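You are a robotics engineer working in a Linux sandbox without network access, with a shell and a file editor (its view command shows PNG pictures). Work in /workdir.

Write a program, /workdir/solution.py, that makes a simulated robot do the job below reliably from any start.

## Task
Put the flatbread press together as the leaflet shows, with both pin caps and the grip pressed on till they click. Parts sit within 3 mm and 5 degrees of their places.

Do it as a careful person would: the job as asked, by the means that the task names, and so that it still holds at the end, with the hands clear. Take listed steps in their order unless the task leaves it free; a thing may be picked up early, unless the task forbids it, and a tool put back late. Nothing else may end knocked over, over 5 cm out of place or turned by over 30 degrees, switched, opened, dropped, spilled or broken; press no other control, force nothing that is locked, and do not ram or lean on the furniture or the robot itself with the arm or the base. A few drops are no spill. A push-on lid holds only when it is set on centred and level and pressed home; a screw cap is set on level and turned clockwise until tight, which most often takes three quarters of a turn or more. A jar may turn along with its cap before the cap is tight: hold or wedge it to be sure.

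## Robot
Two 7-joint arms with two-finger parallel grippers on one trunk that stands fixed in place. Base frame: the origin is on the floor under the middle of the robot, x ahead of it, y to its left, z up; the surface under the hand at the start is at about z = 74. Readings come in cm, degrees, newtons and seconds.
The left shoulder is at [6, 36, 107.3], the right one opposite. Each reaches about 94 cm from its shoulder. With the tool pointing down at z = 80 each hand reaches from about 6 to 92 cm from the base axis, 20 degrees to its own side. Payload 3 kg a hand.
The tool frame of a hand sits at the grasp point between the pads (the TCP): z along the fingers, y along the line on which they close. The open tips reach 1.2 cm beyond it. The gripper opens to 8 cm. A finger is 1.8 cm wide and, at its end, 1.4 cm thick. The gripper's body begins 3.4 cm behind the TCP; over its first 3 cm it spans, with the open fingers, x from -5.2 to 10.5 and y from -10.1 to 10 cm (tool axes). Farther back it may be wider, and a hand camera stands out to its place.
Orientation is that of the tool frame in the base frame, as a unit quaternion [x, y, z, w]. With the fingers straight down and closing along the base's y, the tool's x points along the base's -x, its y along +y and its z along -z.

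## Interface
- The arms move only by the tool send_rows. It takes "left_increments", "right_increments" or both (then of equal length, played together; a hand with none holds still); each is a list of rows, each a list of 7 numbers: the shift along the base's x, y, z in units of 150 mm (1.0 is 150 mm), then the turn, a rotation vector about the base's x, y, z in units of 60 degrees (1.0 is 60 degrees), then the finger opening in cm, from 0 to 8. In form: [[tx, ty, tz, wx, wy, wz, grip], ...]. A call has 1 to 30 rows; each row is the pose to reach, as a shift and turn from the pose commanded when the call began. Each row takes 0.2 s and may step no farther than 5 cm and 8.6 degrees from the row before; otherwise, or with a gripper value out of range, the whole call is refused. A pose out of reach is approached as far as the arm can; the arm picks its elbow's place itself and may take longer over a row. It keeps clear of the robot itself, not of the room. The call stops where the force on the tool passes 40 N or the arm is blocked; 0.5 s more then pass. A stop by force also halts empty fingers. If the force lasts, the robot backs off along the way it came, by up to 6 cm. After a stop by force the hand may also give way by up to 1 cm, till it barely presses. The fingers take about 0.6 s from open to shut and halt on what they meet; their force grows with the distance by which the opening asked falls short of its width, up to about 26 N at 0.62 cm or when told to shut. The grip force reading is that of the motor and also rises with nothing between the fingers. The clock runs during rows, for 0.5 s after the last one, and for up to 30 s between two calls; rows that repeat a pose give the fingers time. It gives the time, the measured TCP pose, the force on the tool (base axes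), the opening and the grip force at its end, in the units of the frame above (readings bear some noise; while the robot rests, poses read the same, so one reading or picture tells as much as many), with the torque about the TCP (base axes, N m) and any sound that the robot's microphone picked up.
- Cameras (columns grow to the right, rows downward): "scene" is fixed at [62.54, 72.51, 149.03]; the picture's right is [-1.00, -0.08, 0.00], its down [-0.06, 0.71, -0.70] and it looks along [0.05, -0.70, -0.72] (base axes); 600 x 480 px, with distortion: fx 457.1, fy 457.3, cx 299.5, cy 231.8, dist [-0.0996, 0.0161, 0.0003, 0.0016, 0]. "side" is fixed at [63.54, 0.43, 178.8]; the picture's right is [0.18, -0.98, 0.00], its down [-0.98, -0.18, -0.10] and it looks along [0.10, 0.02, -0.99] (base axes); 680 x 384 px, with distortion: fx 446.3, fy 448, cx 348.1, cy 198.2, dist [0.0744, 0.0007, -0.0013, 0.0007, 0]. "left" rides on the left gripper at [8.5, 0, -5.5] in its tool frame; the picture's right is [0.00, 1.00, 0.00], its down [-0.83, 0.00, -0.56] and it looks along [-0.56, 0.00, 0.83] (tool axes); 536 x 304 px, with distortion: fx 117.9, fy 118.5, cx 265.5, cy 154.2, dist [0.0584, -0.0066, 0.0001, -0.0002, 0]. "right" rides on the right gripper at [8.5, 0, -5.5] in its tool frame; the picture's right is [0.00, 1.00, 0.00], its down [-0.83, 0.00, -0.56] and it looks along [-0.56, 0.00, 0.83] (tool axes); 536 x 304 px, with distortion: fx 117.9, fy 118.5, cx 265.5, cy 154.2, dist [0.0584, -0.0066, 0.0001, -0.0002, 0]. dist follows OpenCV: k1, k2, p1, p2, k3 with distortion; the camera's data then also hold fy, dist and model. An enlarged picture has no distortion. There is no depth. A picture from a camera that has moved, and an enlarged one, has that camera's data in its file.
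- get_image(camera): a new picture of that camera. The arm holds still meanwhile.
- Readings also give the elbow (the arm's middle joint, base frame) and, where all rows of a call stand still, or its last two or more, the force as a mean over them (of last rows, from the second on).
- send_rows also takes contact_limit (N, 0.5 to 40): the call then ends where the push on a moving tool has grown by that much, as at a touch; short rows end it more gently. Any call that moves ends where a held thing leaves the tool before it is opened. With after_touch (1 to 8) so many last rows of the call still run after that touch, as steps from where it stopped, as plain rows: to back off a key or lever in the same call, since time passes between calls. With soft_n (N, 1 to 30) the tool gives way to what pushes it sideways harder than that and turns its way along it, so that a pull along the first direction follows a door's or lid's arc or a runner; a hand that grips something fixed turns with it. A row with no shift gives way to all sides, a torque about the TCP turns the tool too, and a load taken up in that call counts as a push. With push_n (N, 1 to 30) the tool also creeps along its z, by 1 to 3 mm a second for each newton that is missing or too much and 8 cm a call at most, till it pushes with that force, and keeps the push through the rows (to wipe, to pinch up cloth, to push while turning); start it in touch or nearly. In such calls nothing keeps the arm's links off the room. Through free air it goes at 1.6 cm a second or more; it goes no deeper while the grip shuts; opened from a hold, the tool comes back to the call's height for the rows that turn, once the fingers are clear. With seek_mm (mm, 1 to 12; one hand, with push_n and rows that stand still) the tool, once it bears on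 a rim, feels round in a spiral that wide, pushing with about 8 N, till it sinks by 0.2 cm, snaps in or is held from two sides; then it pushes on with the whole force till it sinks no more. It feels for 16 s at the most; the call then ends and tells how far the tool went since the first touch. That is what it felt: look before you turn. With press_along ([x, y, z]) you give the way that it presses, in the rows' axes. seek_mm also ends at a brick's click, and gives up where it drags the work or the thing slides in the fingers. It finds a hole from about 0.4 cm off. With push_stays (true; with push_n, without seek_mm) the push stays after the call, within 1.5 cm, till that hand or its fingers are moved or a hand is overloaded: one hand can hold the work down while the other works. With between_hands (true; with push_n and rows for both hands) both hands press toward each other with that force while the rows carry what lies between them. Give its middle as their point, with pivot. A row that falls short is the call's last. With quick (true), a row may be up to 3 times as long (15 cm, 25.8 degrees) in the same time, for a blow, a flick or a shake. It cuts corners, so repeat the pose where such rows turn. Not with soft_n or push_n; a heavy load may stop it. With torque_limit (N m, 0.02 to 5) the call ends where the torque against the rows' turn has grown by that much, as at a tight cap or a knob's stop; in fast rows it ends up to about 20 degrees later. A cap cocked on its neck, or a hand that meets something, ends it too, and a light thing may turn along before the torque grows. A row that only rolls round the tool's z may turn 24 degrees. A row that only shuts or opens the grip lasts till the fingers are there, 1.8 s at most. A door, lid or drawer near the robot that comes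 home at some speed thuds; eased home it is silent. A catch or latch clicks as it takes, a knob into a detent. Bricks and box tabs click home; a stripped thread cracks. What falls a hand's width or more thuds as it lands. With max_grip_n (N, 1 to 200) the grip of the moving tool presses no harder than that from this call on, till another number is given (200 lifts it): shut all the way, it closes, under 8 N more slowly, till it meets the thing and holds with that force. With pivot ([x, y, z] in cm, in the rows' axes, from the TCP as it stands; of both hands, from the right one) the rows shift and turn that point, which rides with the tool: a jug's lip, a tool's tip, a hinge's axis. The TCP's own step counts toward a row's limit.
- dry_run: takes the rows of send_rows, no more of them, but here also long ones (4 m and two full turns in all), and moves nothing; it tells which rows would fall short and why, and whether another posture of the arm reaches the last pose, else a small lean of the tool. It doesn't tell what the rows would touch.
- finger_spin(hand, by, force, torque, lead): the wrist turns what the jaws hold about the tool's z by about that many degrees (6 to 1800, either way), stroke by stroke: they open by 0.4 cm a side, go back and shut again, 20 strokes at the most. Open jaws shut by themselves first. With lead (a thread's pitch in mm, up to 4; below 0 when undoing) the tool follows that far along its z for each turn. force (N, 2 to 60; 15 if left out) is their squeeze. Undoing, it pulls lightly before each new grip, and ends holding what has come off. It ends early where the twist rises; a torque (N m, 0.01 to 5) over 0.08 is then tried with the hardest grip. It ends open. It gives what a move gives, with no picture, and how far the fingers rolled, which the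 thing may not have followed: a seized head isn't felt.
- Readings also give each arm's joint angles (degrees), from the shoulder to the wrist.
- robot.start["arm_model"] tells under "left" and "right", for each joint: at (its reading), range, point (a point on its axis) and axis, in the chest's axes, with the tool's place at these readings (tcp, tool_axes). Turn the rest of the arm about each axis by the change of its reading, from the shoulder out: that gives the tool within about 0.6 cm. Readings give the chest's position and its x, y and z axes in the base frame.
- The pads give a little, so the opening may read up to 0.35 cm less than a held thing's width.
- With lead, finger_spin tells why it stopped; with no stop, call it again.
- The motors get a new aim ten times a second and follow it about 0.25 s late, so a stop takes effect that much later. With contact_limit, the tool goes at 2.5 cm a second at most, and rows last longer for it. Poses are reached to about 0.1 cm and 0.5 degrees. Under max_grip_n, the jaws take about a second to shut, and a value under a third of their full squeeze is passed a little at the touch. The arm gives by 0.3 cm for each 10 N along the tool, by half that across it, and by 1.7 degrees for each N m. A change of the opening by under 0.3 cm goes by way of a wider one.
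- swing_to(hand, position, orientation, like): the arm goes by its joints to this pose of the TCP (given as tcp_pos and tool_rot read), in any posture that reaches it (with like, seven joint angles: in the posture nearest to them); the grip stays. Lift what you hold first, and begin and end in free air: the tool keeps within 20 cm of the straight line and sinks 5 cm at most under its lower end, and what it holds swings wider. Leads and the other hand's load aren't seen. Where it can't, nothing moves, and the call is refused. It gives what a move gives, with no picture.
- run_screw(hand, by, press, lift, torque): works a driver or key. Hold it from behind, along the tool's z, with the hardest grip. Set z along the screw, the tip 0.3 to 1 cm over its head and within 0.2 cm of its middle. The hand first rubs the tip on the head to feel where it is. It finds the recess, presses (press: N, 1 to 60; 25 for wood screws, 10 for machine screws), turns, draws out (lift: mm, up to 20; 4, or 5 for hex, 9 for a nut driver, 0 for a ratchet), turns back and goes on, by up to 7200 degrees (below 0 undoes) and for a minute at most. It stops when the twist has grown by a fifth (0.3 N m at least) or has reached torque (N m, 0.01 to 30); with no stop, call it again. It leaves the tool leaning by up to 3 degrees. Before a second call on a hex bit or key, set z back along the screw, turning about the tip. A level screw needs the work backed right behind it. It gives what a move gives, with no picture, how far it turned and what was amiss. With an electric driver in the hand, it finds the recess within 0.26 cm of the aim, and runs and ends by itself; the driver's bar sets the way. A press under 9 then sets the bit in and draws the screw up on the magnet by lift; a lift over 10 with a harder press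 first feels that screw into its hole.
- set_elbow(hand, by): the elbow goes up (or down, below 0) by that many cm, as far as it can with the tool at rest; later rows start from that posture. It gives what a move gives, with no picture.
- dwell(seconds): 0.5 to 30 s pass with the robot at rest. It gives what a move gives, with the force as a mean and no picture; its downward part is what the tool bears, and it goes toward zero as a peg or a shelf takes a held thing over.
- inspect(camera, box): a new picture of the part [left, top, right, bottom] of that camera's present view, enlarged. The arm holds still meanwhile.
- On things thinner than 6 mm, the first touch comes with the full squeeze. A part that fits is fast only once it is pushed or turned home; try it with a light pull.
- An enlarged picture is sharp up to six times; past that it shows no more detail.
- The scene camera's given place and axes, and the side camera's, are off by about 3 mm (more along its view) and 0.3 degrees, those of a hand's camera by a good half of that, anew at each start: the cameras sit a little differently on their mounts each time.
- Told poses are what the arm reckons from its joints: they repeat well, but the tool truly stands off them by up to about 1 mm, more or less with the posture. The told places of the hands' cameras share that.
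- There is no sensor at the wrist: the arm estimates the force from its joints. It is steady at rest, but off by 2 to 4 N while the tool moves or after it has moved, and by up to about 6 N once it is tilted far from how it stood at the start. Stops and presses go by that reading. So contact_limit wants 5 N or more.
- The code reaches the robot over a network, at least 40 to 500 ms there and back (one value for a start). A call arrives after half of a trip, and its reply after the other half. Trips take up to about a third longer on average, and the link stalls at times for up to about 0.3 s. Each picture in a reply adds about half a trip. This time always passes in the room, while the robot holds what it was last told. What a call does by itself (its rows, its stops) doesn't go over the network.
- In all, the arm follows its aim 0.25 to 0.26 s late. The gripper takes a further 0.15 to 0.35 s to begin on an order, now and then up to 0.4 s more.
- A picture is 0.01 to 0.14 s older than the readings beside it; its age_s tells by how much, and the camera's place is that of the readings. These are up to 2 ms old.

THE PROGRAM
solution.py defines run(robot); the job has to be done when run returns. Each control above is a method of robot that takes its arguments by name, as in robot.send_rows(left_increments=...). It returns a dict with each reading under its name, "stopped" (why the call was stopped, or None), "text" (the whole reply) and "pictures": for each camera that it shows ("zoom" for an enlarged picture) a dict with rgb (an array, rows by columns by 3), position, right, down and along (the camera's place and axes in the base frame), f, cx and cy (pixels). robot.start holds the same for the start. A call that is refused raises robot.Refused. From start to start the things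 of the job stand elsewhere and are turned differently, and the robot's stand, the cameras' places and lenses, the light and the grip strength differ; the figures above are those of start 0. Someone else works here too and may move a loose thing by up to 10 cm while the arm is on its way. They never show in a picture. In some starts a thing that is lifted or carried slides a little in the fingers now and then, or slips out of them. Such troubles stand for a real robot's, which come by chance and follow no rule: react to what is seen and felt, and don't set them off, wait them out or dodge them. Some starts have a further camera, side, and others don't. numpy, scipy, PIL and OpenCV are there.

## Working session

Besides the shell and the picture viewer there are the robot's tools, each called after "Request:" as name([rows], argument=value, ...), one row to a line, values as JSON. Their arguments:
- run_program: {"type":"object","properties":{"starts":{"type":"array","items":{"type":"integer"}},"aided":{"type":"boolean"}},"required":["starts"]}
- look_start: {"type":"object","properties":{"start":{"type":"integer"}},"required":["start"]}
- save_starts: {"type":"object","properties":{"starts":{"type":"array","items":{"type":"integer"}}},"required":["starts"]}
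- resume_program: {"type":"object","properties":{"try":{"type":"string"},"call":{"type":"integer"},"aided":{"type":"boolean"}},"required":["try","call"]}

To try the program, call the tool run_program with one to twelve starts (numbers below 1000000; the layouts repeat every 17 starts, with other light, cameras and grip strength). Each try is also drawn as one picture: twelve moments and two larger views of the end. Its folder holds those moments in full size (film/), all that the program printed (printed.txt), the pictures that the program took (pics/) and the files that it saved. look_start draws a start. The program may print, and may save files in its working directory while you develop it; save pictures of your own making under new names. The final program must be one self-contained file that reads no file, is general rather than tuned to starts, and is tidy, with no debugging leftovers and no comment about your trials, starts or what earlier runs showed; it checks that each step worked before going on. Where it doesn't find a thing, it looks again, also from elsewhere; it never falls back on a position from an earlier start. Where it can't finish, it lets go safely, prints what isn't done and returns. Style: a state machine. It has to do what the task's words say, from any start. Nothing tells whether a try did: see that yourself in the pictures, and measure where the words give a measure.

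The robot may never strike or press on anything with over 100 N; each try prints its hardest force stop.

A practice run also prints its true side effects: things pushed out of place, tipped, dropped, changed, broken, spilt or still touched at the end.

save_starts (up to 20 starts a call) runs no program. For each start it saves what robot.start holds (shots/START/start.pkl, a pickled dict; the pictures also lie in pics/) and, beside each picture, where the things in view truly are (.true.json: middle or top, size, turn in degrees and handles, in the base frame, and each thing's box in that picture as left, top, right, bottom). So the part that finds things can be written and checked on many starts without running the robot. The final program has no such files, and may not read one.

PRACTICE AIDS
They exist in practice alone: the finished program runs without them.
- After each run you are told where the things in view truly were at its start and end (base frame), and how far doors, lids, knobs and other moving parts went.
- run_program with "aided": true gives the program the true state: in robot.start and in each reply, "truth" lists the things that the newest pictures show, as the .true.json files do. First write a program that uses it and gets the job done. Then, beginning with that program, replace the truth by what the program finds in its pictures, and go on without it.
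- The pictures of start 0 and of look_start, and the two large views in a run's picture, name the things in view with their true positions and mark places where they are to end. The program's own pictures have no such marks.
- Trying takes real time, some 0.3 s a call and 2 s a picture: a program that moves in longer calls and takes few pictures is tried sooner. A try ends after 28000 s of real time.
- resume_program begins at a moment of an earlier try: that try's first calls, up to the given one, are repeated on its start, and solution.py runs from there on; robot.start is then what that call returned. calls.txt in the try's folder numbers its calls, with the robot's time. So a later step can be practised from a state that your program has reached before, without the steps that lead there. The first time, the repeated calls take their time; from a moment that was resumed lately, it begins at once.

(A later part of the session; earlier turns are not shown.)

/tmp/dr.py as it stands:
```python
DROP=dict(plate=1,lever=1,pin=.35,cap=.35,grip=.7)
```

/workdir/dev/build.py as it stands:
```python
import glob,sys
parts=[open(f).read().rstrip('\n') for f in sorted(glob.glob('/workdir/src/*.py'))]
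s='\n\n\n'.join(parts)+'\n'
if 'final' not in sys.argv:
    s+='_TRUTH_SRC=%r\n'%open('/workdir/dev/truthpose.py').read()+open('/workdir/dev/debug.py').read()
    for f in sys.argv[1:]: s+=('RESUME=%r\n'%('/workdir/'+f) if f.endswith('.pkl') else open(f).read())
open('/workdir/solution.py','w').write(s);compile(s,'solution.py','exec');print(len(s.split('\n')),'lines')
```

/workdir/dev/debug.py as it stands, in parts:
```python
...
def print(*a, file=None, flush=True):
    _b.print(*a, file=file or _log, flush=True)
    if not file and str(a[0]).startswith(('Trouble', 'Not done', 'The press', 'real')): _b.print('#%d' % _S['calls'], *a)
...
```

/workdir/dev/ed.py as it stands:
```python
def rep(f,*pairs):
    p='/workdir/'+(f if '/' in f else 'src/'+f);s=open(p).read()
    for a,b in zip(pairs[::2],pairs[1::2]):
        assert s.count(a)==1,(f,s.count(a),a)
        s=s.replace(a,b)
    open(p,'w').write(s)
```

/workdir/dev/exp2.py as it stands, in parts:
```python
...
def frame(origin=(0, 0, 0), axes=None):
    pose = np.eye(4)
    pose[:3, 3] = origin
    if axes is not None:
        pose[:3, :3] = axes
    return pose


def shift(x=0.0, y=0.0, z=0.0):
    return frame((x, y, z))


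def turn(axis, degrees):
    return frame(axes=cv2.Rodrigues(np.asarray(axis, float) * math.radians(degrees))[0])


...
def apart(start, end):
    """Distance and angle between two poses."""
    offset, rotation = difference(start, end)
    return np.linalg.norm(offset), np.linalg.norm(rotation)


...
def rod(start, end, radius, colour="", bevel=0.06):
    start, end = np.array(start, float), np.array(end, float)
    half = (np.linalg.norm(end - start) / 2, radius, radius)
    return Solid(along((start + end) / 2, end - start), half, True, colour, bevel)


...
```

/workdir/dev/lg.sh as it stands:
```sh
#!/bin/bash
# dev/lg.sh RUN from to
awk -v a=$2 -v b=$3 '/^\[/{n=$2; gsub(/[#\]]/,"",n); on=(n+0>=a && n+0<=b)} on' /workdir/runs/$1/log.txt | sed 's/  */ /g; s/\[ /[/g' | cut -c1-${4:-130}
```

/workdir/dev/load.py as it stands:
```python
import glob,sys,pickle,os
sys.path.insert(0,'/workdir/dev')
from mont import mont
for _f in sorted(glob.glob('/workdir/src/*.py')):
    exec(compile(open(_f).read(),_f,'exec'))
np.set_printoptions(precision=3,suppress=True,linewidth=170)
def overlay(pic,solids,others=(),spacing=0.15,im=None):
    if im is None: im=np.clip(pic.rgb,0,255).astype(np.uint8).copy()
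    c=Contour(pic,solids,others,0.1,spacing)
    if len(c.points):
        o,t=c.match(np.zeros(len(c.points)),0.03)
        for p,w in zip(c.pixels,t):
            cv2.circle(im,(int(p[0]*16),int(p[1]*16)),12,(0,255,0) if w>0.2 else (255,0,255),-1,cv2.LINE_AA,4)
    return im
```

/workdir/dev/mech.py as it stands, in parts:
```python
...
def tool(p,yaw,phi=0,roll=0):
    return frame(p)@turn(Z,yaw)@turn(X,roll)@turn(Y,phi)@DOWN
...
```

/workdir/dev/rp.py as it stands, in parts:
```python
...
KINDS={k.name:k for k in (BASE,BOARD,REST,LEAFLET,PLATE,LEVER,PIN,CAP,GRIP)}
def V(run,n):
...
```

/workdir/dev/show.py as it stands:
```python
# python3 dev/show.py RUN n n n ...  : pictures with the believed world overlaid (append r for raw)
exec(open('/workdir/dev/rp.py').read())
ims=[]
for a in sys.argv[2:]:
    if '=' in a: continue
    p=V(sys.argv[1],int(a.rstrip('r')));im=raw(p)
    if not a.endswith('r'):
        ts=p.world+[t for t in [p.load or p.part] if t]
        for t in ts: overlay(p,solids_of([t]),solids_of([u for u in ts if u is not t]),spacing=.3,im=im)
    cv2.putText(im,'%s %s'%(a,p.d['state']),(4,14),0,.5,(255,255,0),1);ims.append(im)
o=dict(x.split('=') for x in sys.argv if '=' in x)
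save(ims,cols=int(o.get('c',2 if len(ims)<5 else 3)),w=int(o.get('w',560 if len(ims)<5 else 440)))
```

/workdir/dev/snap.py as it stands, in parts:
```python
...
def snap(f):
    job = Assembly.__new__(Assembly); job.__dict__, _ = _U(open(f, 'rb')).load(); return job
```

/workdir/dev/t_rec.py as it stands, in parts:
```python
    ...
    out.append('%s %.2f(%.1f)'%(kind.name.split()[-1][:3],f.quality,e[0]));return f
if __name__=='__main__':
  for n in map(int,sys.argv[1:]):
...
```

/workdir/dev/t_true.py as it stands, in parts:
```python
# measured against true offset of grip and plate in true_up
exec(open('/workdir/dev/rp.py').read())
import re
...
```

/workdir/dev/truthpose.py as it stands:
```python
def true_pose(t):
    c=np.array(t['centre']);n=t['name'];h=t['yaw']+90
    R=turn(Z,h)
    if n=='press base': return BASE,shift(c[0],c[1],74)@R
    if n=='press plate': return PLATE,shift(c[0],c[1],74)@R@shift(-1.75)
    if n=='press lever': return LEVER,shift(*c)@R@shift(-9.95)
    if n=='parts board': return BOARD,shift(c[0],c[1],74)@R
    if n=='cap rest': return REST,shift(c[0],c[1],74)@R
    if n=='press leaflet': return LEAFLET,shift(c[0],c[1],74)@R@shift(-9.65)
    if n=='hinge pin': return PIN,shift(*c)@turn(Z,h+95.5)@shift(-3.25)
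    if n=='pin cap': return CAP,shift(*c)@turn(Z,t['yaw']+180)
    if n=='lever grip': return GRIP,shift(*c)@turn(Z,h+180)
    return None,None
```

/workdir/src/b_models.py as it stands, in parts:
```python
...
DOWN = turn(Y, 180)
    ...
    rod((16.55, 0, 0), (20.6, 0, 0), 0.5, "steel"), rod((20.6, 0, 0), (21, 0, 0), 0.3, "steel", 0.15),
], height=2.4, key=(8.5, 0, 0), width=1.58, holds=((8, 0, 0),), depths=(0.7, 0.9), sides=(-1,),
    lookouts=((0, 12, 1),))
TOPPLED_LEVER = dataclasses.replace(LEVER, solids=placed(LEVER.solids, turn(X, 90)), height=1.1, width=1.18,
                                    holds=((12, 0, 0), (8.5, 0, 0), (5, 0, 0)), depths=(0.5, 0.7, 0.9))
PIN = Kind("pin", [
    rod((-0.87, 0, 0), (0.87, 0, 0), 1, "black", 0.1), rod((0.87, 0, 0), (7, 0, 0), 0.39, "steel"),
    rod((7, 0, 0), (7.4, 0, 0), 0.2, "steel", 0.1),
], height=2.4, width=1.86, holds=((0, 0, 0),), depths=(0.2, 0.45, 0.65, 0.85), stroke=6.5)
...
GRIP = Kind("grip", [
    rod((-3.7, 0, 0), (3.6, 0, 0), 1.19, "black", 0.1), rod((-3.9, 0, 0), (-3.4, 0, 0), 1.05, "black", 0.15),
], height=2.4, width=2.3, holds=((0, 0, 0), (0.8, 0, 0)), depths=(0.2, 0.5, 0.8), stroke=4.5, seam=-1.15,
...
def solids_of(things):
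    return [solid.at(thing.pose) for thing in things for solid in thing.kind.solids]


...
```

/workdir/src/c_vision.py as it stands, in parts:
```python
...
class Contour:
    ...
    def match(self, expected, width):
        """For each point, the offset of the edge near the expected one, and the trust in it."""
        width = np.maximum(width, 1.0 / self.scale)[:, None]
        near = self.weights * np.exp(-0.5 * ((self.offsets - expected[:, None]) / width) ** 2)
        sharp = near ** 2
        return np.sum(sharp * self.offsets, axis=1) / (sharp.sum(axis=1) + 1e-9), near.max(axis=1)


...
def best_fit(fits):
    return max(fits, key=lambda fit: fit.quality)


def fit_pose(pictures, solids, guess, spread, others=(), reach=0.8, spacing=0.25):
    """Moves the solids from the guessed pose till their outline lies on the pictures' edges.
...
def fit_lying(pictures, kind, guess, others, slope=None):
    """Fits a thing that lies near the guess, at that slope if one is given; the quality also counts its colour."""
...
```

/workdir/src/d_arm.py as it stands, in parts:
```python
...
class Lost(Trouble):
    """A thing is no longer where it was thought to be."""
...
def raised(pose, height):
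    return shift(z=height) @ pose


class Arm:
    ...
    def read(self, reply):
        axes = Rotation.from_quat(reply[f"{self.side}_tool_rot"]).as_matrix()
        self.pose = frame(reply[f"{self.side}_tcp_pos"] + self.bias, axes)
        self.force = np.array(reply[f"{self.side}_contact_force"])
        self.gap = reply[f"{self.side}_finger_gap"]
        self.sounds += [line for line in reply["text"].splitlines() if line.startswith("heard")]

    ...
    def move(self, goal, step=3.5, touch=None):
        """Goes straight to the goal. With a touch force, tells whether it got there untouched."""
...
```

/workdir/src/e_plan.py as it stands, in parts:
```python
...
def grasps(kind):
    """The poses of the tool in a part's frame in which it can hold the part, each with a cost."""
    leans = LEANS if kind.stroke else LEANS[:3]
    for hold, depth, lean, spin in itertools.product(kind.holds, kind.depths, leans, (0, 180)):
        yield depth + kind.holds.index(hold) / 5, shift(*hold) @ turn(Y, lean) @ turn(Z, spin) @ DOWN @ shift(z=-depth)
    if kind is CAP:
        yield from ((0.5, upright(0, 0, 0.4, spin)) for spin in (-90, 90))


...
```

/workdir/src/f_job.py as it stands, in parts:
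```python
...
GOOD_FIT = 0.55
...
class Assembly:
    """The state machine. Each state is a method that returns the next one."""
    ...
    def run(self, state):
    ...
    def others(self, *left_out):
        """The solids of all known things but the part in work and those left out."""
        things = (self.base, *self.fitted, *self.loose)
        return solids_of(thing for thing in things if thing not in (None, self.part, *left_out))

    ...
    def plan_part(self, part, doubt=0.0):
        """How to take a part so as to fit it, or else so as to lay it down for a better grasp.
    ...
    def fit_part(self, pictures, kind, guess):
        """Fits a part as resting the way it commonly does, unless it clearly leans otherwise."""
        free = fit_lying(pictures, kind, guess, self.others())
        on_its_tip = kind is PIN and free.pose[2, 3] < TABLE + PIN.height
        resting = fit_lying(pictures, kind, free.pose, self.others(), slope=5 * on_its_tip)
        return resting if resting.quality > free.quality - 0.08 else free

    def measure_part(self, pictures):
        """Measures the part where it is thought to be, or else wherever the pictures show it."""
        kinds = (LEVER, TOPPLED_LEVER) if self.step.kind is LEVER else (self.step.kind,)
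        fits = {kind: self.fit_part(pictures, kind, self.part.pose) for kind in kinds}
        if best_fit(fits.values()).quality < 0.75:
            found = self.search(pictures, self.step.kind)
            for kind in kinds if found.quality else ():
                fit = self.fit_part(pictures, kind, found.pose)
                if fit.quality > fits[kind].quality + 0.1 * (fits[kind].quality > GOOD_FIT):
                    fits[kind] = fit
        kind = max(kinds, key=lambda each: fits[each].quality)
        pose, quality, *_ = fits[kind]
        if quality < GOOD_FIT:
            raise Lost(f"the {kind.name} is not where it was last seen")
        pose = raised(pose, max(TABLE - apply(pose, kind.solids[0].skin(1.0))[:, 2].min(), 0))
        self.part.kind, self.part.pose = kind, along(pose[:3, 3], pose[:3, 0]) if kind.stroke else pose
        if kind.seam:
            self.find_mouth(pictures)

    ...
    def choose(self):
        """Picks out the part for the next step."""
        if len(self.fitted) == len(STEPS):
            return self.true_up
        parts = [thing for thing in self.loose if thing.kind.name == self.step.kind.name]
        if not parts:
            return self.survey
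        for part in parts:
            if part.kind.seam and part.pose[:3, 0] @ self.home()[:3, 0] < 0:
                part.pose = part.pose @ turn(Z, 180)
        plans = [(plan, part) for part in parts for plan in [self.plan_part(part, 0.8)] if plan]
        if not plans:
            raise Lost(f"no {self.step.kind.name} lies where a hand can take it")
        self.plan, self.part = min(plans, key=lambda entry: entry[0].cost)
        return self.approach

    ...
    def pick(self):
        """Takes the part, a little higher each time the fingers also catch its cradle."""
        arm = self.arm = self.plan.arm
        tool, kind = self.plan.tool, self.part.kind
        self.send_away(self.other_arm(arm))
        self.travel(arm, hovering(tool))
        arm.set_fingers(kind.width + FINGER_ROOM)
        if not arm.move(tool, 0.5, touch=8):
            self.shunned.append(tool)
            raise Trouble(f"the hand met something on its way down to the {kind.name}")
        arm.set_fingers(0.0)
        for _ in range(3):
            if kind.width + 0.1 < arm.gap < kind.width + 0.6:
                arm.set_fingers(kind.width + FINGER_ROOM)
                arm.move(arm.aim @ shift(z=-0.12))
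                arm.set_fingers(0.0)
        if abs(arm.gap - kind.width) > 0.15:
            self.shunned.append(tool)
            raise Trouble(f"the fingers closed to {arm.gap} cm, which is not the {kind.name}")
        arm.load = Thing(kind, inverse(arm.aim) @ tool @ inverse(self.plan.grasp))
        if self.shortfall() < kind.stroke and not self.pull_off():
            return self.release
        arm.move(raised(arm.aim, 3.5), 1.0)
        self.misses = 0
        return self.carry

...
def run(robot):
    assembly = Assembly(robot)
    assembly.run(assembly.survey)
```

View /tmp/o.png

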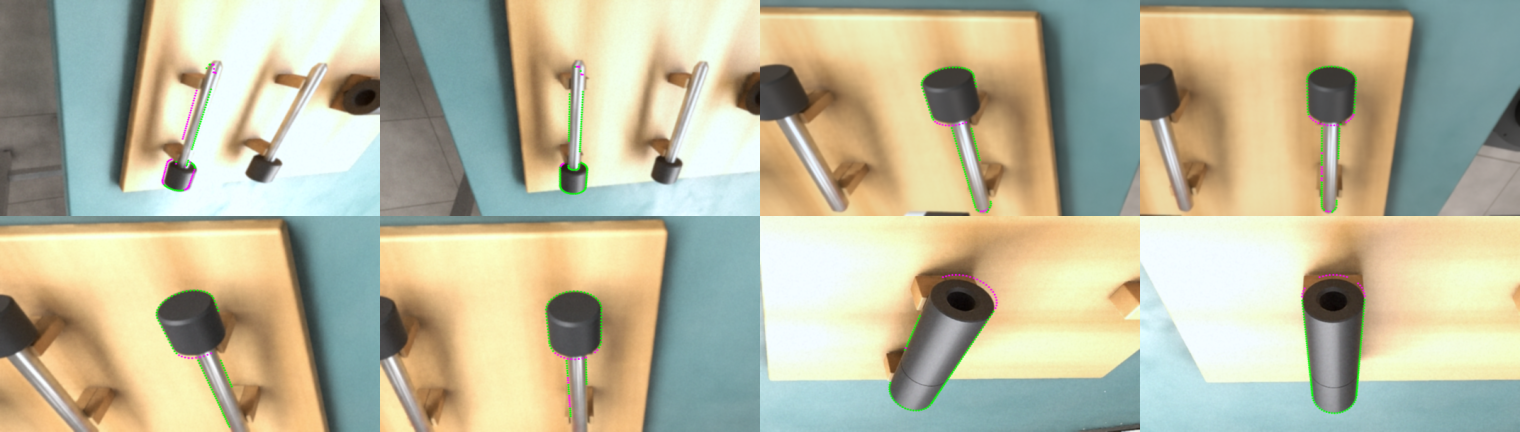

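```bash
cd /workdir; nproc; cat > dev/t_dims.py <<'EOF'
exec(open('/workdir/dev/rp.py').read())
import re,multiprocessing as mp
cv2.setNumThreads(0)
def cases(name,state='approach'):
    out=[]
    for f in sorted(glob.glob('runs/02[279]_*/log.txt')):
        st=''
        for l in open(f):
            if l[0]=='[': st=l.split()[2]
            m=re.match(r'\s+part v(\d+) q([\d.]+)/\d+ (\w+) \[(.*?)\] h(\S+)',l)
            if m and st==state and m[3]==name: out.append((f.split('/')[1]+'/',int(m[1]),frame([float(x) for x in m[4].split()])@turn(Z,float(m[5]))))
    return out
def pin(inner=.87,bev=.1,r=1,end=7.4,rs=.39): return [rod((-0.87,0,0),(inner,0,0),r,"black",bev),rod((inner,0,0),(end-.4,0,0),rs,"steel"),rod((end-.4,0,0),(end,0,0),.2,"steel",.1)]
def grip(a=-3.7,b=-3.9,rb=1.05,r=1.19): return [rod((a,0,0),(3.6,0,0),r,"black",.1),rod((b,0,0),(-3.3,0,0),rb,"black",.15)]
def job(a):
    name,(run,n,T),variants=a
    P=[V(run[:-1],n-1),V(run[:-1],n)];oth=solids_of(P[-1].world);o=[]
    for v in variants:
        k=dataclasses.replace(KINDS[name],solids=globals()[name](**v))
        f=fit_pose(P,k.solids,T,(1,1,1,0,0,10),oth,.5,.2);o.append((f.quality,f.weakest))
    return o
def study(name,variants):
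    C=cases(name)
    with mp.Pool(4) as p: R=np.array(p.map(job,[(name,c,variants) for c in C]))
    for v,r in zip(variants,R.transpose(1,0,2)): print(name,len(C),v,'q %.3f weakest mean %.2f low'%tuple(r.mean(0)),np.sort(r[:,1])[:5].round(2))
if __name__=='__main__': exec(sys.argv[1])
EOF
export OMP_NUM_THREADS=1 OPENBLAS_NUM_THREADS=1; time python3 dev/t_dims.py "study('pin',[{},dict(inner=.8),dict(inner=.73),dict(inner=.66),dict(inner=.73,end=7.3),dict(inner=.73,end=7.2),dict(inner=.73,r=.97),dict(inner=.73,bev=.15),dict(inner=.73,rs=.37)]);study('grip',[{},dict(a=-3.6,b=-3.8),dict(a=-3.5,b=-3.7),dict(a=-3.5,b=-3.9),dict(a=-3.4,b=-3.8),dict(a=-3.4,b=-3.6),dict(a=-3.5,b=-3.9,rb=.9),dict(a=-3.4,b=-3.9,rb=.8)])"
```

```text
2
pin 55 {} q 0.862 weakest mean 0.42 low [0.11 0.19 0.23 0.24 0.3 ]
pin 55 {'inner': 0.8} q 0.930 weakest mean 0.76 low [0.39 0.42 0.47 0.51 0.55]
pin 55 {'inner': 0.73} q 0.941 weakest mean 0.80 low [0.41 0.45 0.47 0.51 0.52]
pin 55 {'inner': 0.66} q 0.918 weakest mean 0.68 low [0.4  0.4  0.45 0.46 0.46]
pin 55 {'inner': 0.73, 'end': 7.3} q 0.906 weakest mean 0.66 low [0.41 0.46 0.48 0.49 0.49]
pin 55 {'inner': 0.73, 'end': 7.2} q 0.892 weakest mean 0.59 low [0.36 0.41 0.43 0.44 0.45]
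pin 55 {'inner': 0.73, 'r': 0.97} q 0.936 weakest mean 0.78 low [0.43 0.45 0.48 0.49 0.53]
pin 55 {'inner': 0.73, 'bev': 0.15} q 0.932 weakest mean 0.76 low [0.41 0.47 0.49 0.5  0.5 ]
pin 55 {'inner': 0.73, 'rs': 0.37} q 0.942 weakest mean 0.78 low [0.41 0.44 0.46 0.51 0.53]
grip 51 {} q 0.915 weakest mean 0.60 low [0.05 0.05 0.06 0.06 0.06]
grip 51 {'a': -3.6, 'b': -3.8} q 0.943 weakest mean 0.74 low [0.14 0.2  0.23 0.39 0.52]
grip 51 {'a': -3.5, 'b': -3.7} q 0.901 weakest mean 0.55 low [0.06 0.06 0.07 0.08 0.14]
grip 51 {'a': -3.5, 'b': -3.9} q 0.911 weakest mean 0.67 low [0.34 0.42 0.42 0.43 0.46]
grip 51 {'a': -3.4, 'b': -3.8} q 0.903 weakest mean 0.63 low [0.15 0.23 0.28 0.3  0.34]
grip 51 {'a': -3.4, 'b': -3.6} q 0.862 weakest mean 0.27 low [0.05 0.05 0.05 0.05 0.05]
grip 51 {'a': -3.5, 'b': -3.9, 'rb': 0.9} q 0.922 weakest mean 0.69 low [0.26 0.32 0.37 0.37 0.44]
grip 51 {'a': -3.4, 'b': -3.9, 'rb': 0.8} q 0.881 weakest mean 0.44 low [0.08 0.09 0.09 0.1  0.11]
real	0m31.292s
user	0m59.603s
sys	0m0.496s
```

```bash
cd /workdir; export OMP_NUM_THREADS=1 OPENBLAS_NUM_THREADS=1; python3 dev/t_dims.py "study('pin',[dict(inner=.75),dict(inner=.75,end=7.45),dict(inner=.75,bev=.06),dict(inner=.75,r=.985,rs=.38)]);study('grip',[dict(a=-3.6,b=-3.85),dict(a=-3.6,b=-3.9),dict(a=-3.6,b=-3.9,rb=.95),dict(a=-3.65,b=-3.85,rb=.95),dict(a=-3.6,b=-3.85,rb=.95),dict(a=-3.65,b=-3.9,rb=.85),dict(a=-3.65,b=-3.85,rb=.85),dict(a=-3.7,b=-3.85,rb=.85),dict(a=-3.6,b=-3.85,rb=.95,r=1.17)])"
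```

```text
pin 55 {'inner': 0.75} q 0.938 weakest mean 0.79 low [0.41 0.41 0.47 0.48 0.52]
pin 55 {'inner': 0.75, 'end': 7.45} q 0.948 weakest mean 0.83 low [0.39 0.4  0.45 0.46 0.52]
pin 55 {'inner': 0.75, 'bev': 0.06} q 0.939 weakest mean 0.79 low [0.4  0.45 0.48 0.51 0.56]
pin 55 {'inner': 0.75, 'r': 0.985, 'rs': 0.38} q 0.945 weakest mean 0.80 low [0.43 0.48 0.52 0.53 0.54]
grip 51 {'a': -3.6, 'b': -3.85} q 0.944 weakest mean 0.76 low [0.2  0.45 0.52 0.54 0.56]
grip 51 {'a': -3.6, 'b': -3.9} q 0.928 weakest mean 0.71 low [0.15 0.2  0.44 0.56 0.58]
grip 51 {'a': -3.6, 'b': -3.9, 'rb': 0.95} q 0.943 weakest mean 0.76 low [0.15 0.2  0.52 0.54 0.56]
grip 51 {'a': -3.65, 'b': -3.85, 'rb': 0.95} q 0.940 weakest mean 0.71 low [0.07 0.07 0.09 0.09 0.15]
grip 51 {'a': -3.6, 'b': -3.85, 'rb': 0.95} q 0.950 weakest mean 0.78 low [0.14 0.2  0.21 0.52 0.54]
grip 51 {'a': -3.65, 'b': -3.9, 'rb': 0.85} q 0.942 weakest mean 0.72 low [0.07 0.07 0.09 0.09 0.18]
grip 51 {'a': -3.65, 'b': -3.85, 'rb': 0.85} q 0.933 weakest mean 0.68 low [0.07 0.07 0.07 0.09 0.09]
grip 51 {'a': -3.7, 'b': -3.85, 'rb': 0.85} q 0.906 weakest mean 0.58 low [0.05 0.06 0.06 0.06 0.06]
grip 51 {'a': -3.6, 'b': -3.85, 'rb': 0.95, 'r': 1.17} q 0.941 weakest mean 0.77 low [0.31 0.41 0.45 0.46 0.52]
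```

```bash
cd /workdir; cat > /tmp/e.py <<'EOF'
exec(open('dev/ed.py').read())
rep('src/b_models.py', '''    rod((-0.87, 0, 0), (0.87, 0, 0), 1, "black", 0.1), rod((0.87, 0, 0), (7, 0, 0), 0.39, "steel"),
    rod((7, 0, 0), (7.4, 0, 0), 0.2, "steel", 0.1),''', '''    rod((-0.87, 0, 0), (0.75, 0, 0), 1, "black", 0.1), rod((0.75, 0, 0), (7.05, 0, 0), 0.38, "steel"),
    rod((7.05, 0, 0), (7.45, 0, 0), 0.2, "steel", 0.1),''',
'rod((-3.7, 0, 0), (3.6, 0, 0), 1.19, "black", 0.1), rod((-3.9, 0, 0), (-3.4, 0, 0), 1.05, "black", 0.15),',
'rod((-3.57, 0, 0), (3.6, 0, 0), 1.18, "black", 0.1), rod((-3.85, 0, 0), (-3.3, 0, 0), 1, "black", 0.15),')
rep('src/f_job.py', '''        resting = fit_lying(pictures, kind, free.pose, self.others(), slope=5 * on_its_tip)
''', '''        resting = best_fit(fit_lying(pictures, kind, raised(free.pose, height), self.others(), slope=5 * on_its_tip)
                           for height in (0, 0.5))
''', '''        if quality < GOOD_FIT:
            raise Lost(f"the {kind.name} is not''', '''        if quality < GOOD_FIT - 0.03 * min(self.troubles, 5):
            raise Lost(f"the {kind.name} is not''')
EOF
python3 /tmp/e.py; cat > dev/t_meas.py <<'EOF'
exec(open('/workdir/dev/t_dims.py').read().replace("if __name__=='__main__': exec(sys.argv[1])",""))
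def job(a):
    name,(run,n,T)=a
    P=[V(run[:-1],n-1),V(run[:-1],n)];p=P[-1]
    j=Assembly.__new__(Assembly);j.base=p.world[0];j.fitted=[];j.loose=p.world[1:];j.part=p.part;j.troubles=0
    k=KINDS[name];f=j.fit_part(P,k,p.part.pose)
    ts=[t for kk,t in p.true if kk is k]
    e=min((f.pose[:3,3]-t[:3,3] for t in ts),key=np.linalg.norm) if ts else np.zeros(3)
    return round(float(f.quality),2),run[1:3]+'/'+run[9:-1]+'v%d'%n,(f.pose[:3,3]-T[:3,3]).round(2).tolist()
for name,st in (('pin','approach'),('grip','approach'),('pin','check')):
    with mp.Pool(2) as p: R=sorted(p.map(job,[(name,c) for c in cases(name,st)]))
    print(name,st,len(R),np.mean([r[0] for r in R]).round(3),R[:6], np.median([r[2] for r in R],axis=0))
EOF
export OMP_NUM_THREADS=1 OPENBLAS_NUM_THREADS=1; time python3 dev/t_meas.py
```

```text
pin approach 55 0.938 [(0.0, '29/79v46', [-1.0, -3.0, -0.09]), (0.74, '29/74v38', [-0.01, 0.08, 0.02]), (0.76, '22/40v25', [0.01, -0.01, -0.02]), (0.8, '22/40v17', [0.09, -0.03, 0.12]), (0.83, '22/49v18', [0.02, 0.12, -0.0]), (0.83, '22/49v40', [0.01, 0.1, 0.01])] [0.   0.   0.03]
grip approach 51 0.923 [(0.0, '29/79v65', [-8.22, -8.0, 2.0]), (0.83, '29/73v67', [-0.03, 0.01, 0.05]), (0.83, '29/75v63', [-0.02, 0.0, 0.0]), (0.86, '22/49v57', [0.05, 0.01, 0.07]), (0.87, '27/61v57', [-0.02, 0.0, 0.03]), (0.88, '27/68v57', [-0.01, 0.0, 0.05])] [0.02 0.   0.05]
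pin check 52 0.947 [(0.71, '22/49v23', [0.03, 0.16, -0.03]), (0.82, '27/68v23', [-0.02, 0.03, 0.03]), (0.85, '29/75v45', [-0.01, 0.06, 0.03]), (0.89, '27/61v23', [0.01, -0.0, -0.02]), (0.89, '29/74v48', [-0.01, 0.02, 0.01]), (0.9, '22/40v30', [0.01, -0.02, -0.02])] [-0.01   0.015  0.03 ]
real	0m31.648s
user	0m58.665s
sys	0m0.518s
```

```bash
cd /workdir; cp -r src bak/src_030; echo "DROP=dict(plate=1,lever=1,pin=.3,cap=.3,grip=.6)" > /tmp/dr.py; python3 dev/build.py dev/drops.py /tmp/dr.py
```

```text
1653 lines
```

Request:
run_program(starts=[80,81,82,83,84,85], aided=true)

```text
start 80: the program ran to its end; ended at 597 s after 303 calls; force stops 0; side effects: none; picture: runs/031_start80/film.png
truly, at the start (base frame, cm): press plate middle [67.0, 26.0, 76.0], turned -158.0 degrees; press lever middle [79.0, -16.6, 77.0], turned -103.0 degrees; hinge pin middle [74.4, -27.9, 77.0], turned -109.0 degrees; hinge pin middle [67.1, -26.2, 77.0], turned -109.0 degrees; pin cap middle [84.6, 17.3, 76.6], turned 103.0 degrees; pin cap middle [83.1, 24.2, 76.6], turned 103.0 degrees; lever grip middle [83.9, -28.0, 77.0], turned -103.0 degrees; press base middle [72.0, 3.5, 77.8], turned -90.0 degrees; cap rest middle [83.9, 20.8, 75.1], turned -77.0 degrees; parts board middle [77.1, -23.9, 75.5], turned -103.0 degrees
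truly, at the end (base frame, cm): press plate middle [73.8, 3.5, 78.0], turned -90.0 degrees; press lever middle [75.9, -10.3, 75.0], turned -3.0 degrees; hinge pin middle [82.4, 3.3, 77.5], turned 180.0 degrees; hinge pin middle [67.3, -26.1, 77.0], turned 167.0 degrees; pin cap middle [82.4, 7.1, 77.5], turned 180.0 degrees; pin cap middle [81.0, 8.9, 75.0], turned 147.0 degrees; lever grip middle [84.1, -28.0, 77.0], turned -104.0 degrees; parts board middle [77.3, -23.8, 75.5], turned -104.0 degrees; cap rest middle [83.9, 20.7, 75.1], turned -78.0 degrees; press base middle [72.0, 3.5, 77.8], turned -90.0 degrees
#26 Trouble? DROPPED plate pick [66.5  26.99 79.25]
#27 Trouble: the plate slipped out of the fingers.
#97 Trouble? DROPPED pin pick [ 66.3  -29.28  79.86]
#98 Trouble: the pin slipped out of the fingers.
#151 Trouble? DROPPED cap carry [82.49 15.95 82.92]
#152 Trouble: the cap slipped out of the fingers.
#210 Trouble? DROPPED lever pick [ 77.09 -16.09  80.12]
#211 Trouble: the lever slipped out of the fingers.
#237 Trouble? DROPPED lever carry [ 73.99 -13.14  82.57]
#238 Trouble: the lever slipped out of the fingers.
#264 Trouble: the hand met something on its way down to the lever.
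#275 Trouble: the hand met something on its way down to the lever.
#287 Trouble: the hand met something on its way down to the lever.
#298 Trouble: the hand met something on its way down to the lever.
#298 Not done: lever, lever's pin, lever's pin cap, grip.
#303 real 671s cpu 236s pictures 83

start 81: the program ran to its end; ended at 590 s after 293 calls; force stops 0; side effects: none; picture: runs/031_start81/film.png
truly, at the start (base frame, cm): press plate middle [68.4, 36.4, 76.0], turned 162.0 degrees; press lever middle [72.6, -16.9, 77.0], turned -69.0 degrees; hinge pin middle [75.0, -28.8, 77.0], turned -75.0 degrees; hinge pin middle [68.0, -31.5, 77.0], turned -75.0 degrees; pin cap middle [83.1, 22.7, 76.6], turned 83.0 degrees; pin cap middle [83.9, 29.6, 76.6], turned 83.0 degrees; lever grip middle [82.9, -23.7, 77.0], turned -69.0 degrees; parts board middle [75.0, -24.0, 75.5], turned -69.0 degrees; press base middle [72.0, 3.5, 77.8], turned -90.0 degrees; cap rest middle [83.5, 26.1, 75.1], turned -97.0 degrees
truly, at the end (base frame, cm): press plate middle [73.7, 3.5, 78.0], turned -90.0 degrees; press lever middle [71.5, 3.5, 80.6], turned -90.0 degrees; hinge pin middle [82.4, 3.3, 77.5], turned -180.0 degrees; hinge pin middle [61.6, 3.4, 80.5], turned -180.0 degrees; pin cap middle [61.6, 7.2, 80.5], turned 0.0 degrees; pin cap middle [82.4, 7.1, 77.5], turned 179.0 degrees; lever grip middle [82.0, 3.5, 80.6], turned -90.0 degrees; parts board middle [75.5, -23.9, 75.5], turned -70.0 degrees; cap rest middle [83.4, 26.1, 75.1], turned -97.0 degrees; press base middle [72.0, 3.5, 77.8], turned -90.0 degrees
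#32 Trouble? DROPPED plate carry [72.71  3.54 85.3 ]
#33 Trouble: the plate slipped out of the fingers.
#174 Trouble? DROPPED pin carry [ 67.26 -27.64  82.15]
#175 Trouble: the pin slipped out of the fingers.
#293 The press is put together.
#293 real 520s cpu 104s pictures 77

start 82: the program ran to its end; ended at 671 s after 318 calls; force stops 0; side effects: none; picture: runs/031_start82/film.png
truly, at the start (base frame, cm): press plate middle [68.8, 33.4, 76.0], turned -170.0 degrees; press lever middle [75.2, -15.7, 77.0], turned -64.0 degrees; hinge pin middle [78.8, -27.4, 77.0], turned -69.0 degrees; hinge pin middle [72.0, -30.7, 77.0], turned -69.0 degrees; pin cap middle [83.4, 26.3, 76.6], turned 64.0 degrees; pin cap middle [86.5, 32.6, 76.6], turned 64.0 degrees; lever grip middle [86.2, -21.5, 77.0], turned -64.0 degrees; parts board middle [78.3, -22.6, 75.5], turned -64.0 degrees; top block middle [74.0, 93.5, 75.0], turned -90.0 degrees; cap bar middle [64.2, 105.5, 74.6], turned -90.0 degrees; press base middle [72.0, 3.5, 77.8], turned -90.0 degrees
truly, at the end (base frame, cm): press plate middle [73.8, 3.4, 78.0], turned -89.0 degrees; press lever middle [71.5, 3.5, 80.6], turned -90.0 degrees; hinge pin middle [82.4, 3.4, 77.5], turned -180.0 degrees; hinge pin middle [61.6, 3.4, 80.5], turned 180.0 degrees; pin cap middle [82.4, 7.2, 77.5], turned 1.0 degrees; pin cap middle [61.6, 7.2, 80.5], turned 0.0 degrees; lever grip middle [82.0, 3.5, 80.6], turned -90.0 degrees; parts board middle [78.4, -22.6, 75.5], turned -64.0 degrees; cap rest middle [85.0, 29.4, 75.1], turned -117.0 degrees; press base middle [72.0, 3.5, 77.8], turned -90.0 degrees
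#116 Trouble? DROPPED lever carry [69.58 -8.63 84.86]
#117 Trouble: the lever slipped out of the fingers.
#170 Trouble? DROPPED pin carry [62.62 -9.38 86.18]
#171 Trouble: the pin slipped out of the fingers.
#268 Trouble? DROPPED grip carry [74.9   7.81 87.64]
#269 Trouble: the grip slipped out of the fingers.
#318 The press is put together.
#318 real 635s cpu 152s pictures 88

start 83: the program ran to its end; ended at 737 s after 384 calls; force stops 0; side effects: none; picture: runs/031_start83/film.png
truly, at the start (base frame, cm): press plate middle [64.0, 26.9, 76.0], turned 122.0 degrees; press lever middle [76.6, -19.5, 77.0], turned -98.0 degrees; hinge pin middle [73.0, -31.2, 77.0], turned -103.0 degrees; hinge pin middle [65.6, -30.2, 77.0], turned -103.0 degrees; pin cap middle [85.1, 25.3, 76.6], turned 72.0 degrees; pin cap middle [87.3, 32.0, 76.6], turned 72.0 degrees; lever grip middle [82.5, -30.4, 77.0], turned -98.0 degrees; parts board middle [75.4, -26.9, 75.5], turned -98.0 degrees; press base middle [72.0, 3.5, 77.8], turned -90.0 degrees; cap rest middle [86.2, 28.6, 75.1], turned -108.0 degrees
truly, at the end (base frame, cm): press plate middle [73.8, 3.5, 78.0], turned -90.0 degrees; press lever middle [71.5, 3.4, 80.6], turned -90.0 degrees; hinge pin middle [82.4, 3.4, 77.5], turned -180.0 degrees; hinge pin middle [61.6, 3.4, 80.5], turned -180.0 degrees; pin cap middle [82.4, 7.2, 77.5], turned -180.0 degrees; pin cap middle [61.6, 7.2, 80.5], turned 0.0 degrees; lever grip middle [82.0, 3.4, 80.6], turned -90.0 degrees; parts board middle [75.4, -27.0, 75.5], turned -98.0 degrees; cap rest middle [86.3, 28.6, 75.1], turned -108.0 degrees; press base middle [72.0, 3.5, 77.8], turned -90.0 degrees
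#21 Trouble: the plate is not where it was last seen.
#50 Trouble? DROPPED plate carry [69.29 15.05 85.43]
#51 Trouble: the plate slipped out of the fingers.
#165 Trouble? DROPPED lever carry [69.65  3.44 87.98]
#166 Trouble: the lever slipped out of the fingers.
#218 Trouble: the lever has shifted in the fingers.
#308 Trouble? DROPPED grip carry [77.73 -2.41 89.11]
#309 Trouble: the grip slipped out of the fingers.
#384 The press is put together.
#384 real 757s cpu 225s pictures 114

start 84: the program ran to its end; ended at 516 s after 237 calls; force stops 0; side effects: none; picture: runs/031_start84/film.png
truly, at the start (base frame, cm): press plate middle [66.6, 19.5, 76.0], turned -93.0 degrees; press lever middle [75.8, -17.3, 77.0], turned -102.0 degrees; hinge pin middle [71.4, -28.7, 77.0], turned -107.0 degrees; hinge pin middle [64.0, -27.2, 77.0], turned -107.0 degrees; pin cap middle [85.0, 15.5, 76.6], turned 97.0 degrees; pin cap middle [84.1, 22.5, 76.6], turned 97.0 degrees; lever grip middle [80.9, -28.6, 77.0], turned -102.0 degrees; cap rest middle [84.5, 19.0, 75.1], turned -83.0 degrees; parts board middle [74.0, -24.6, 75.5], turned -102.0 degrees; press base middle [72.0, -1.5, 77.8], turned -90.0 degrees
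truly, at the end (base frame, cm): press plate middle [73.8, -1.5, 78.0], turned -90.0 degrees; press lever middle [71.5, -12.1, 75.1], turned -98.0 degrees; hinge pin middle [82.4, -1.7, 77.5], turned 180.0 degrees; hinge pin middle [64.1, -27.2, 77.0], turned 171.0 degrees; pin cap middle [84.7, 15.5, 76.6], turned 6.0 degrees; pin cap middle [82.4, 2.1, 77.5], turned 180.0 degrees; lever grip middle [80.9, -28.6, 77.0], turned -102.0 degrees; parts board middle [74.0, -24.7, 75.5], turned -102.0 degrees; cap rest middle [84.4, 18.9, 75.1], turned -85.0 degrees
#29 Trouble? DROPPED plate carry [67.91 14.19 82.45]
#30 Trouble: the plate slipped out of the fingers.
#152 Trouble? DROPPED lever carry [69.63 -8.84 86.02]
#153 Trouble: the lever slipped out of the fingers.
#180 Trouble? DROPPED lever carry [69.78 -3.97 87.14]
#181 Trouble: the lever slipped out of the fingers.
#194 Trouble: no lever lies where a hand can take it.
#207 Trouble: no lever lies where a hand can take it.
#220 Trouble: no lever lies where a hand can take it.
#233 Trouble: no lever lies where a hand can take it.
#233 Not done: lever, lever's pin, lever's pin cap, grip.
#237 real 579s cpu 186s pictures 77

start 85: the program ran to its end; ended at 723 s after 394 calls; force stops 0; side effects: none; picture: runs/031_start85/film.png
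truly, at the start (base frame, cm): press plate middle [68.3, 33.1, 76.0], turned -96.0 degrees; press lever middle [79.2, -12.1, 77.0], turned -117.0 degrees; hinge pin middle [71.9, -21.9, 77.0], turned -123.0 degrees; hinge pin middle [65.2, -18.5, 77.0], turned -123.0 degrees; pin cap middle [83.2, 23.8, 76.6], turned 89.0 degrees; pin cap middle [83.3, 30.8, 76.6], turned 89.0 degrees; lever grip middle [81.1, -24.4, 77.0], turned -117.0 degrees; parts board middle [75.5, -18.7, 75.5], turned -117.0 degrees; cap rest middle [83.3, 27.3, 75.1], turned -91.0 degrees; press base middle [72.0, 8.5, 77.8], turned -90.0 degrees
truly, at the end (base frame, cm): press plate middle [73.7, 8.6, 78.0], turned -90.0 degrees; press lever middle [71.5, 8.5, 80.6], turned 90.0 degrees; hinge pin middle [61.6, 8.4, 80.5], turned -180.0 degrees; hinge pin middle [82.4, 8.4, 77.5], turned -180.0 degrees; pin cap middle [61.6, 12.2, 80.5], turned 0.0 degrees; pin cap middle [82.4, 12.2, 77.5], turned 0.0 degrees; lever grip middle [82.0, 8.4, 80.6], turned -90.0 degrees; parts board middle [75.5, -18.7, 75.5], turned -117.0 degrees; cap rest middle [83.2, 27.3, 75.1], turned -90.0 degrees; press base middle [72.0, 8.5, 77.8], turned -90.0 degrees
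#29 Trouble? DROPPED plate carry [68.59 22.33 83.29]
#30 Trouble: the plate slipped out of the fingers.
#61 Trouble? DROPPED plate carry [70.73 15.35 85.28]
#62 Trouble: the plate slipped out of the fingers.
#92 Trouble? DROPPED plate carry [71.28 13.01 85.38]
#93 Trouble: the plate slipped out of the fingers.
#206 Trouble? DROPPED lever carry [69.47  8.35 87.97]
#207 Trouble: the lever slipped out of the fingers.
#243 Trouble: the fingers closed to 1.2 cm, which is not the lever.
#394 The press is put together.
#394 real 740s cpu 213s pictures 110
```

```bash
cd /workdir; bash dev/lg.sh 031_start80 252 290 | grep -v seek | cut -c1-140 | head -24; grep "seek.*lever" runs/031_start84/log.txt | tail -2 | cut -c1-130; grep "seek.*board" runs/031_start80/log.txt | tail -1 | cut -c1-130; python3 dev/show.py 031_start80 76 77; cp /tmp/o.png /tmp/a.png; python3 dev/show.py 031_start84 72 73;  python3 -c "
import cv2,numpy as np
cv2.imwrite('/tmp/o.png',np.vstack([cv2.imread('/tmp/a.png'),cv2.imread('/tmp/o.png')]))"; echo natural slips:; for f in runs/0{1[2-9],20,22,27,29}_*/log.txt; do [ -f $f ] && awk -v f=$f '/^\[/{s=$3} /slipped out/{print f, s, $3}' $f; done 2>/dev/null
```

```text
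[487s #252] approach 
 part v75 q0.95/236 lever TOPPLED [65.93 -9.61 74.67] h-3.5 p-0.0 ERR [-0.04 0.08 -0.33] (-3.0,92)
 part v77 q0.90/242 lever TOPPLED [65.76 -9.6 74.85] h-3.4 p-0.0 ERR [-0.21 0.11 -0.15] (-3.0,92)
[532s #262] pick right cost 3.4 lean [-1. -10.] spin 177
 #264 r [77.63, -10.31, 76.33] F [0.7, 1.8, 2.4] gap 2.62 0.0 ['TOUCH']
Trouble: the hand met something on its way down to the lever.
[539s #264] recover 
[543s #268] approach 
 part v79 q0.90/245 lever TOPPLED [65.87 -9.62 74.86] h-3.5 p-0.0 ERR [-0.09 0.07 -0.14] (-3.0,92)
[548s #273] pick right cost 3.4 lean [-0. 0.] spin 177
 #275 r [77.89, -10.4, 76.19] F [0.1, 0.8, 2.0] gap 2.54 0.1 ['TOUCH']
Trouble: the hand met something on its way down to the lever.
[555s #275] recover 
[559s #279] approach 
 part v81 q0.88/245 lever TOPPLED [65.88 -9.65 74.97] h-3.5 p-0.0 ERR [-0.08 0.05 -0.03] (-3.0,92)
[564s #284] pick right cost 4.2 lean [0. 0.] spin 176
 #287 r [77.98, -10.27, 76.16] F [0.1, 1.7, 0.6] gap 2.56 0.0 ['TOUCH']
Trouble: the hand met something on its way down to the lever.
[572s #287] recover 
    seek v70 lever q0.86 [ 61.68 -10.75  75.47] h-8.3 p-2.2 ERR [ 0.01 -0.09 -0.  ] (-98.0,92)
    seek v76 lever q0.83 [ 61.68 -10.79  75.48] h-8.3 p-2.2 ERR [ 0.02 -0.12  0.01] (-98.0,92)
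    seek v72 parts board q0.99 [ 77.14 -23.92  73.9 ] h-13.2 p-0.0 ERR [ 0.04 -0.02 -0.15] (-103.0,0)
natural slips:
runs/019_start5/log.txt carry plate
runs/019_start5/log.txt carry plate
runs/022_start38/log.txt carry plate
runs/027_start62/log.txt pick plate
```

View /tmp/o.png

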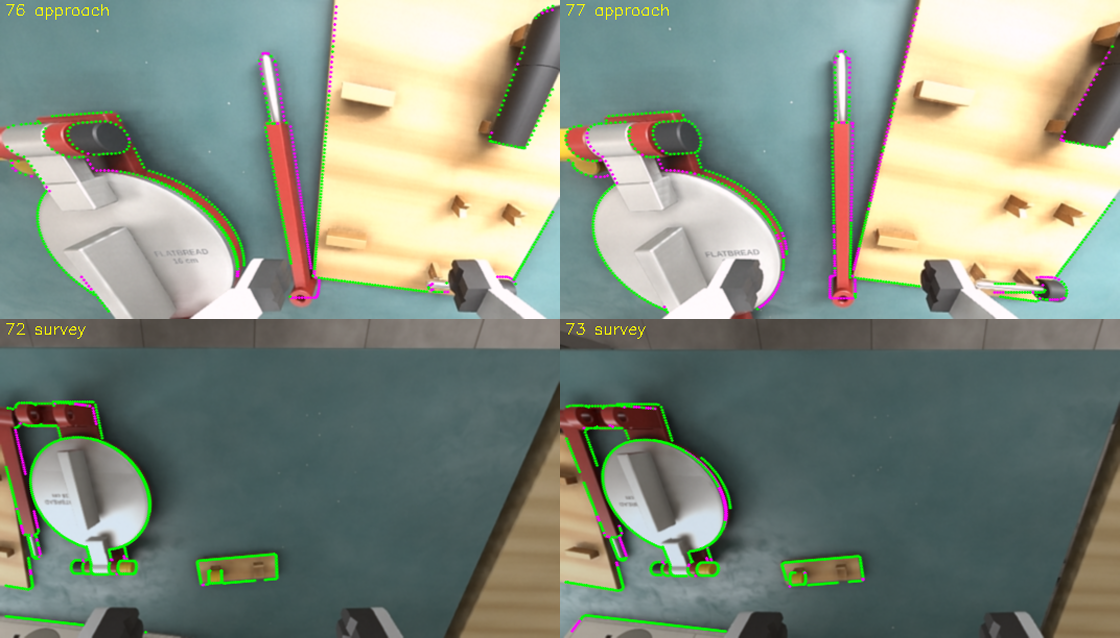

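```bash
cd /workdir; cat > /tmp/e.py <<'EOF'
exec(open('dev/ed.py').read())
rep('src/b_models.py', '''], height=2.4, key=(8.5, 0, 0), width=1.58, holds=((8, 0, 0),), depths=(0.7, 0.9), sides=(-1,),
    lookouts=((0, 12, 1),))''', '''], height=2.4, key=(8.5, 0, 0), width=1.58, holds=((8, 0, 0), (4.5, 0, 0), (11.5, 0, 0), (14, 0, 0)),
    depths=(0.7, 0.9), sides=(-1,), lookouts=((0, 12, 1),))''',
'holds=((12, 0, 0), (8.5, 0, 0), (5, 0, 0)), depths', 'holds=((12, 0, 0), (14, 0, 0), (8.5, 0, 0), (5, 0, 0)), depths')
rep('src/e_plan.py', '''        yield depth + kind.holds.index(hold) / 5, shift(*hold) @ turn(Y, lean) @ turn(Z, spin) @ DOWN @ shift(z=-depth)
''', '''        cost = depth + max(kind.holds.index(hold) / 5, math.dist(hold, kind.holds[0]) / 4)
        yield cost, shift(*hold) @ turn(Y, lean) @ turn(Z, spin) @ DOWN @ shift(z=-depth)
''')
rep('src/f_job.py', '''        if not arm.move(tool, 0.5, touch=8):
            self.shunned''', '''        if not arm.move(tool, 0.5, touch=8) and apart(arm.pose, tool)[0] > 0.5:
            self.shunned''')
EOF
python3 /tmp/e.py; ls runs/031_start84 | grep -E "st18|st19"; cat > /tmp/t.py <<'EOF'
exec(open('dev/snap.py').read()); job=snap('runs/031_start84/st194_recover.pkl')
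p=job.part
for d in (.8,0,-.2):
    pl=job.plan_part(p,d); print(pl and (pl.cost, pl.arm.side, pl.tool[:3,2:].T, pl.grasp[:3,3]))
EOF
python3 /tmp/t.py; python3 dev/build.py runs/031_start84/st194_recover.pkl
```

```text
st181_recover.pkl
st183_survey.pkl
st194_recover.pkl
st197_survey.pkl
(np.float64(3.256735608223516), 'right', array([[ -0.03,   0.07,  -1.  ],
       [ 66.13, -11.46,  77.  ]]), array([4.5, 0. , 0.9]))
(np.float64(5.951806903853358), 'right', array([[ -0.03,   0.07,  -1.  ],
       [ 66.13, -11.46,  76.2 ]]), array([4.5, 0. , 0.9]))
None
1625 lines
```

Request:
resume_program(try="031_start84", call=194, aided=true)

```text
start 84: the program ran to its end; ended at 490 s after 68 calls; force stops 0; side effects: none; picture: runs/032_start84/film.png
truly, at the start (base frame, cm): press plate middle [66.6, 19.5, 76.0], turned -93.0 degrees; press lever middle [75.8, -17.3, 77.0], turned -102.0 degrees; hinge pin middle [71.4, -28.7, 77.0], turned -107.0 degrees; hinge pin middle [64.0, -27.2, 77.0], turned -107.0 degrees; pin cap middle [85.0, 15.5, 76.6], turned 97.0 degrees; pin cap middle [84.1, 22.5, 76.6], turned 97.0 degrees; lever grip middle [80.9, -28.6, 77.0], turned -102.0 degrees; cap rest middle [84.5, 19.0, 75.1], turned -83.0 degrees; parts board middle [74.0, -24.6, 75.5], turned -102.0 degrees; press base middle [72.0, -1.5, 77.8], turned -90.0 degrees
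truly, at the end (base frame, cm): press plate middle [73.8, -1.5, 78.0], turned -90.0 degrees; press lever middle [71.7, -11.5, 74.8], turned -101.0 degrees; hinge pin middle [82.4, -1.7, 77.5], turned 180.0 degrees; hinge pin middle [64.1, -27.4, 77.0], turned 169.0 degrees; pin cap middle [84.7, 15.5, 76.6], turned 6.0 degrees; pin cap middle [82.4, 2.1, 77.5], turned 180.0 degrees; lever grip middle [80.9, -28.7, 77.0], turned -102.0 degrees; parts board middle [74.1, -24.7, 75.5], turned -102.0 degrees; cap rest middle [84.4, 18.9, 75.1], turned -85.0 degrees
#216 Trouble: the fingers closed to 0.0 cm, which is not the lever.
#224 Trouble: the lever lies where no hand can take it.
#231 Trouble: the lever lies where no hand can take it.
#238 Trouble: the lever lies where no hand can take it.
#245 Trouble: the lever lies where no hand can take it.
#252 Trouble: the lever lies where no hand can take it.
#259 Trouble: the lever lies where no hand can take it.
#259 Not done: lever, lever's pin, lever's pin cap, grip.
#262 real 103s cpu 45s pictures 79
```

```bash
cd /workdir; bash dev/lg.sh 032_start84 205 226 | grep -v seek | cut -c1-140; python3 dev/show.py 032_start84 67r 69r w=480
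```

```text
[381s #207] approach 
 part v67 q0.73/246 lever [61.62 -10.88 75.64] h-8.3 p-2.8 ERR [-0.05 -0.22 0.06] (-98.0,92)
[415s #212] pick right cost 4.3 lean [8. 2.] spin -9
 #215 r [66.16, -11.66, 76.67] F [1.6, -2.1, 0.5] gap 2.99 0.3 ['TOUCH']
 #216 r [66.14, -11.71, 76.75] gap 0.0 30.0
Trouble: the fingers closed to 0.0 cm, which is not the lever.
[428s #216] recover 
[432s #219] approach 
 part v69 q0.89/244 lever [61.99 -9.51 74.91] h-12.5 p-0.0 ERR [0.01 -0.16 0.11] (-101.0,92)
Trouble: the lever lies where no hand can take it.
[437s #224] recover 
```

View /tmp/o.png

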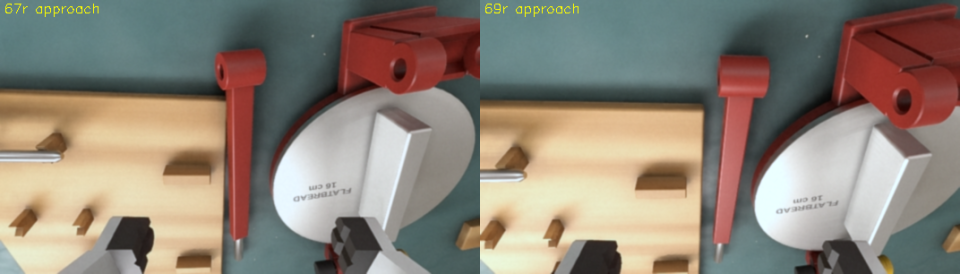

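```bash
cd /workdir; python3 dev/build.py runs/031_start80/st262_pick.pkl
```

```text
1625 lines
```

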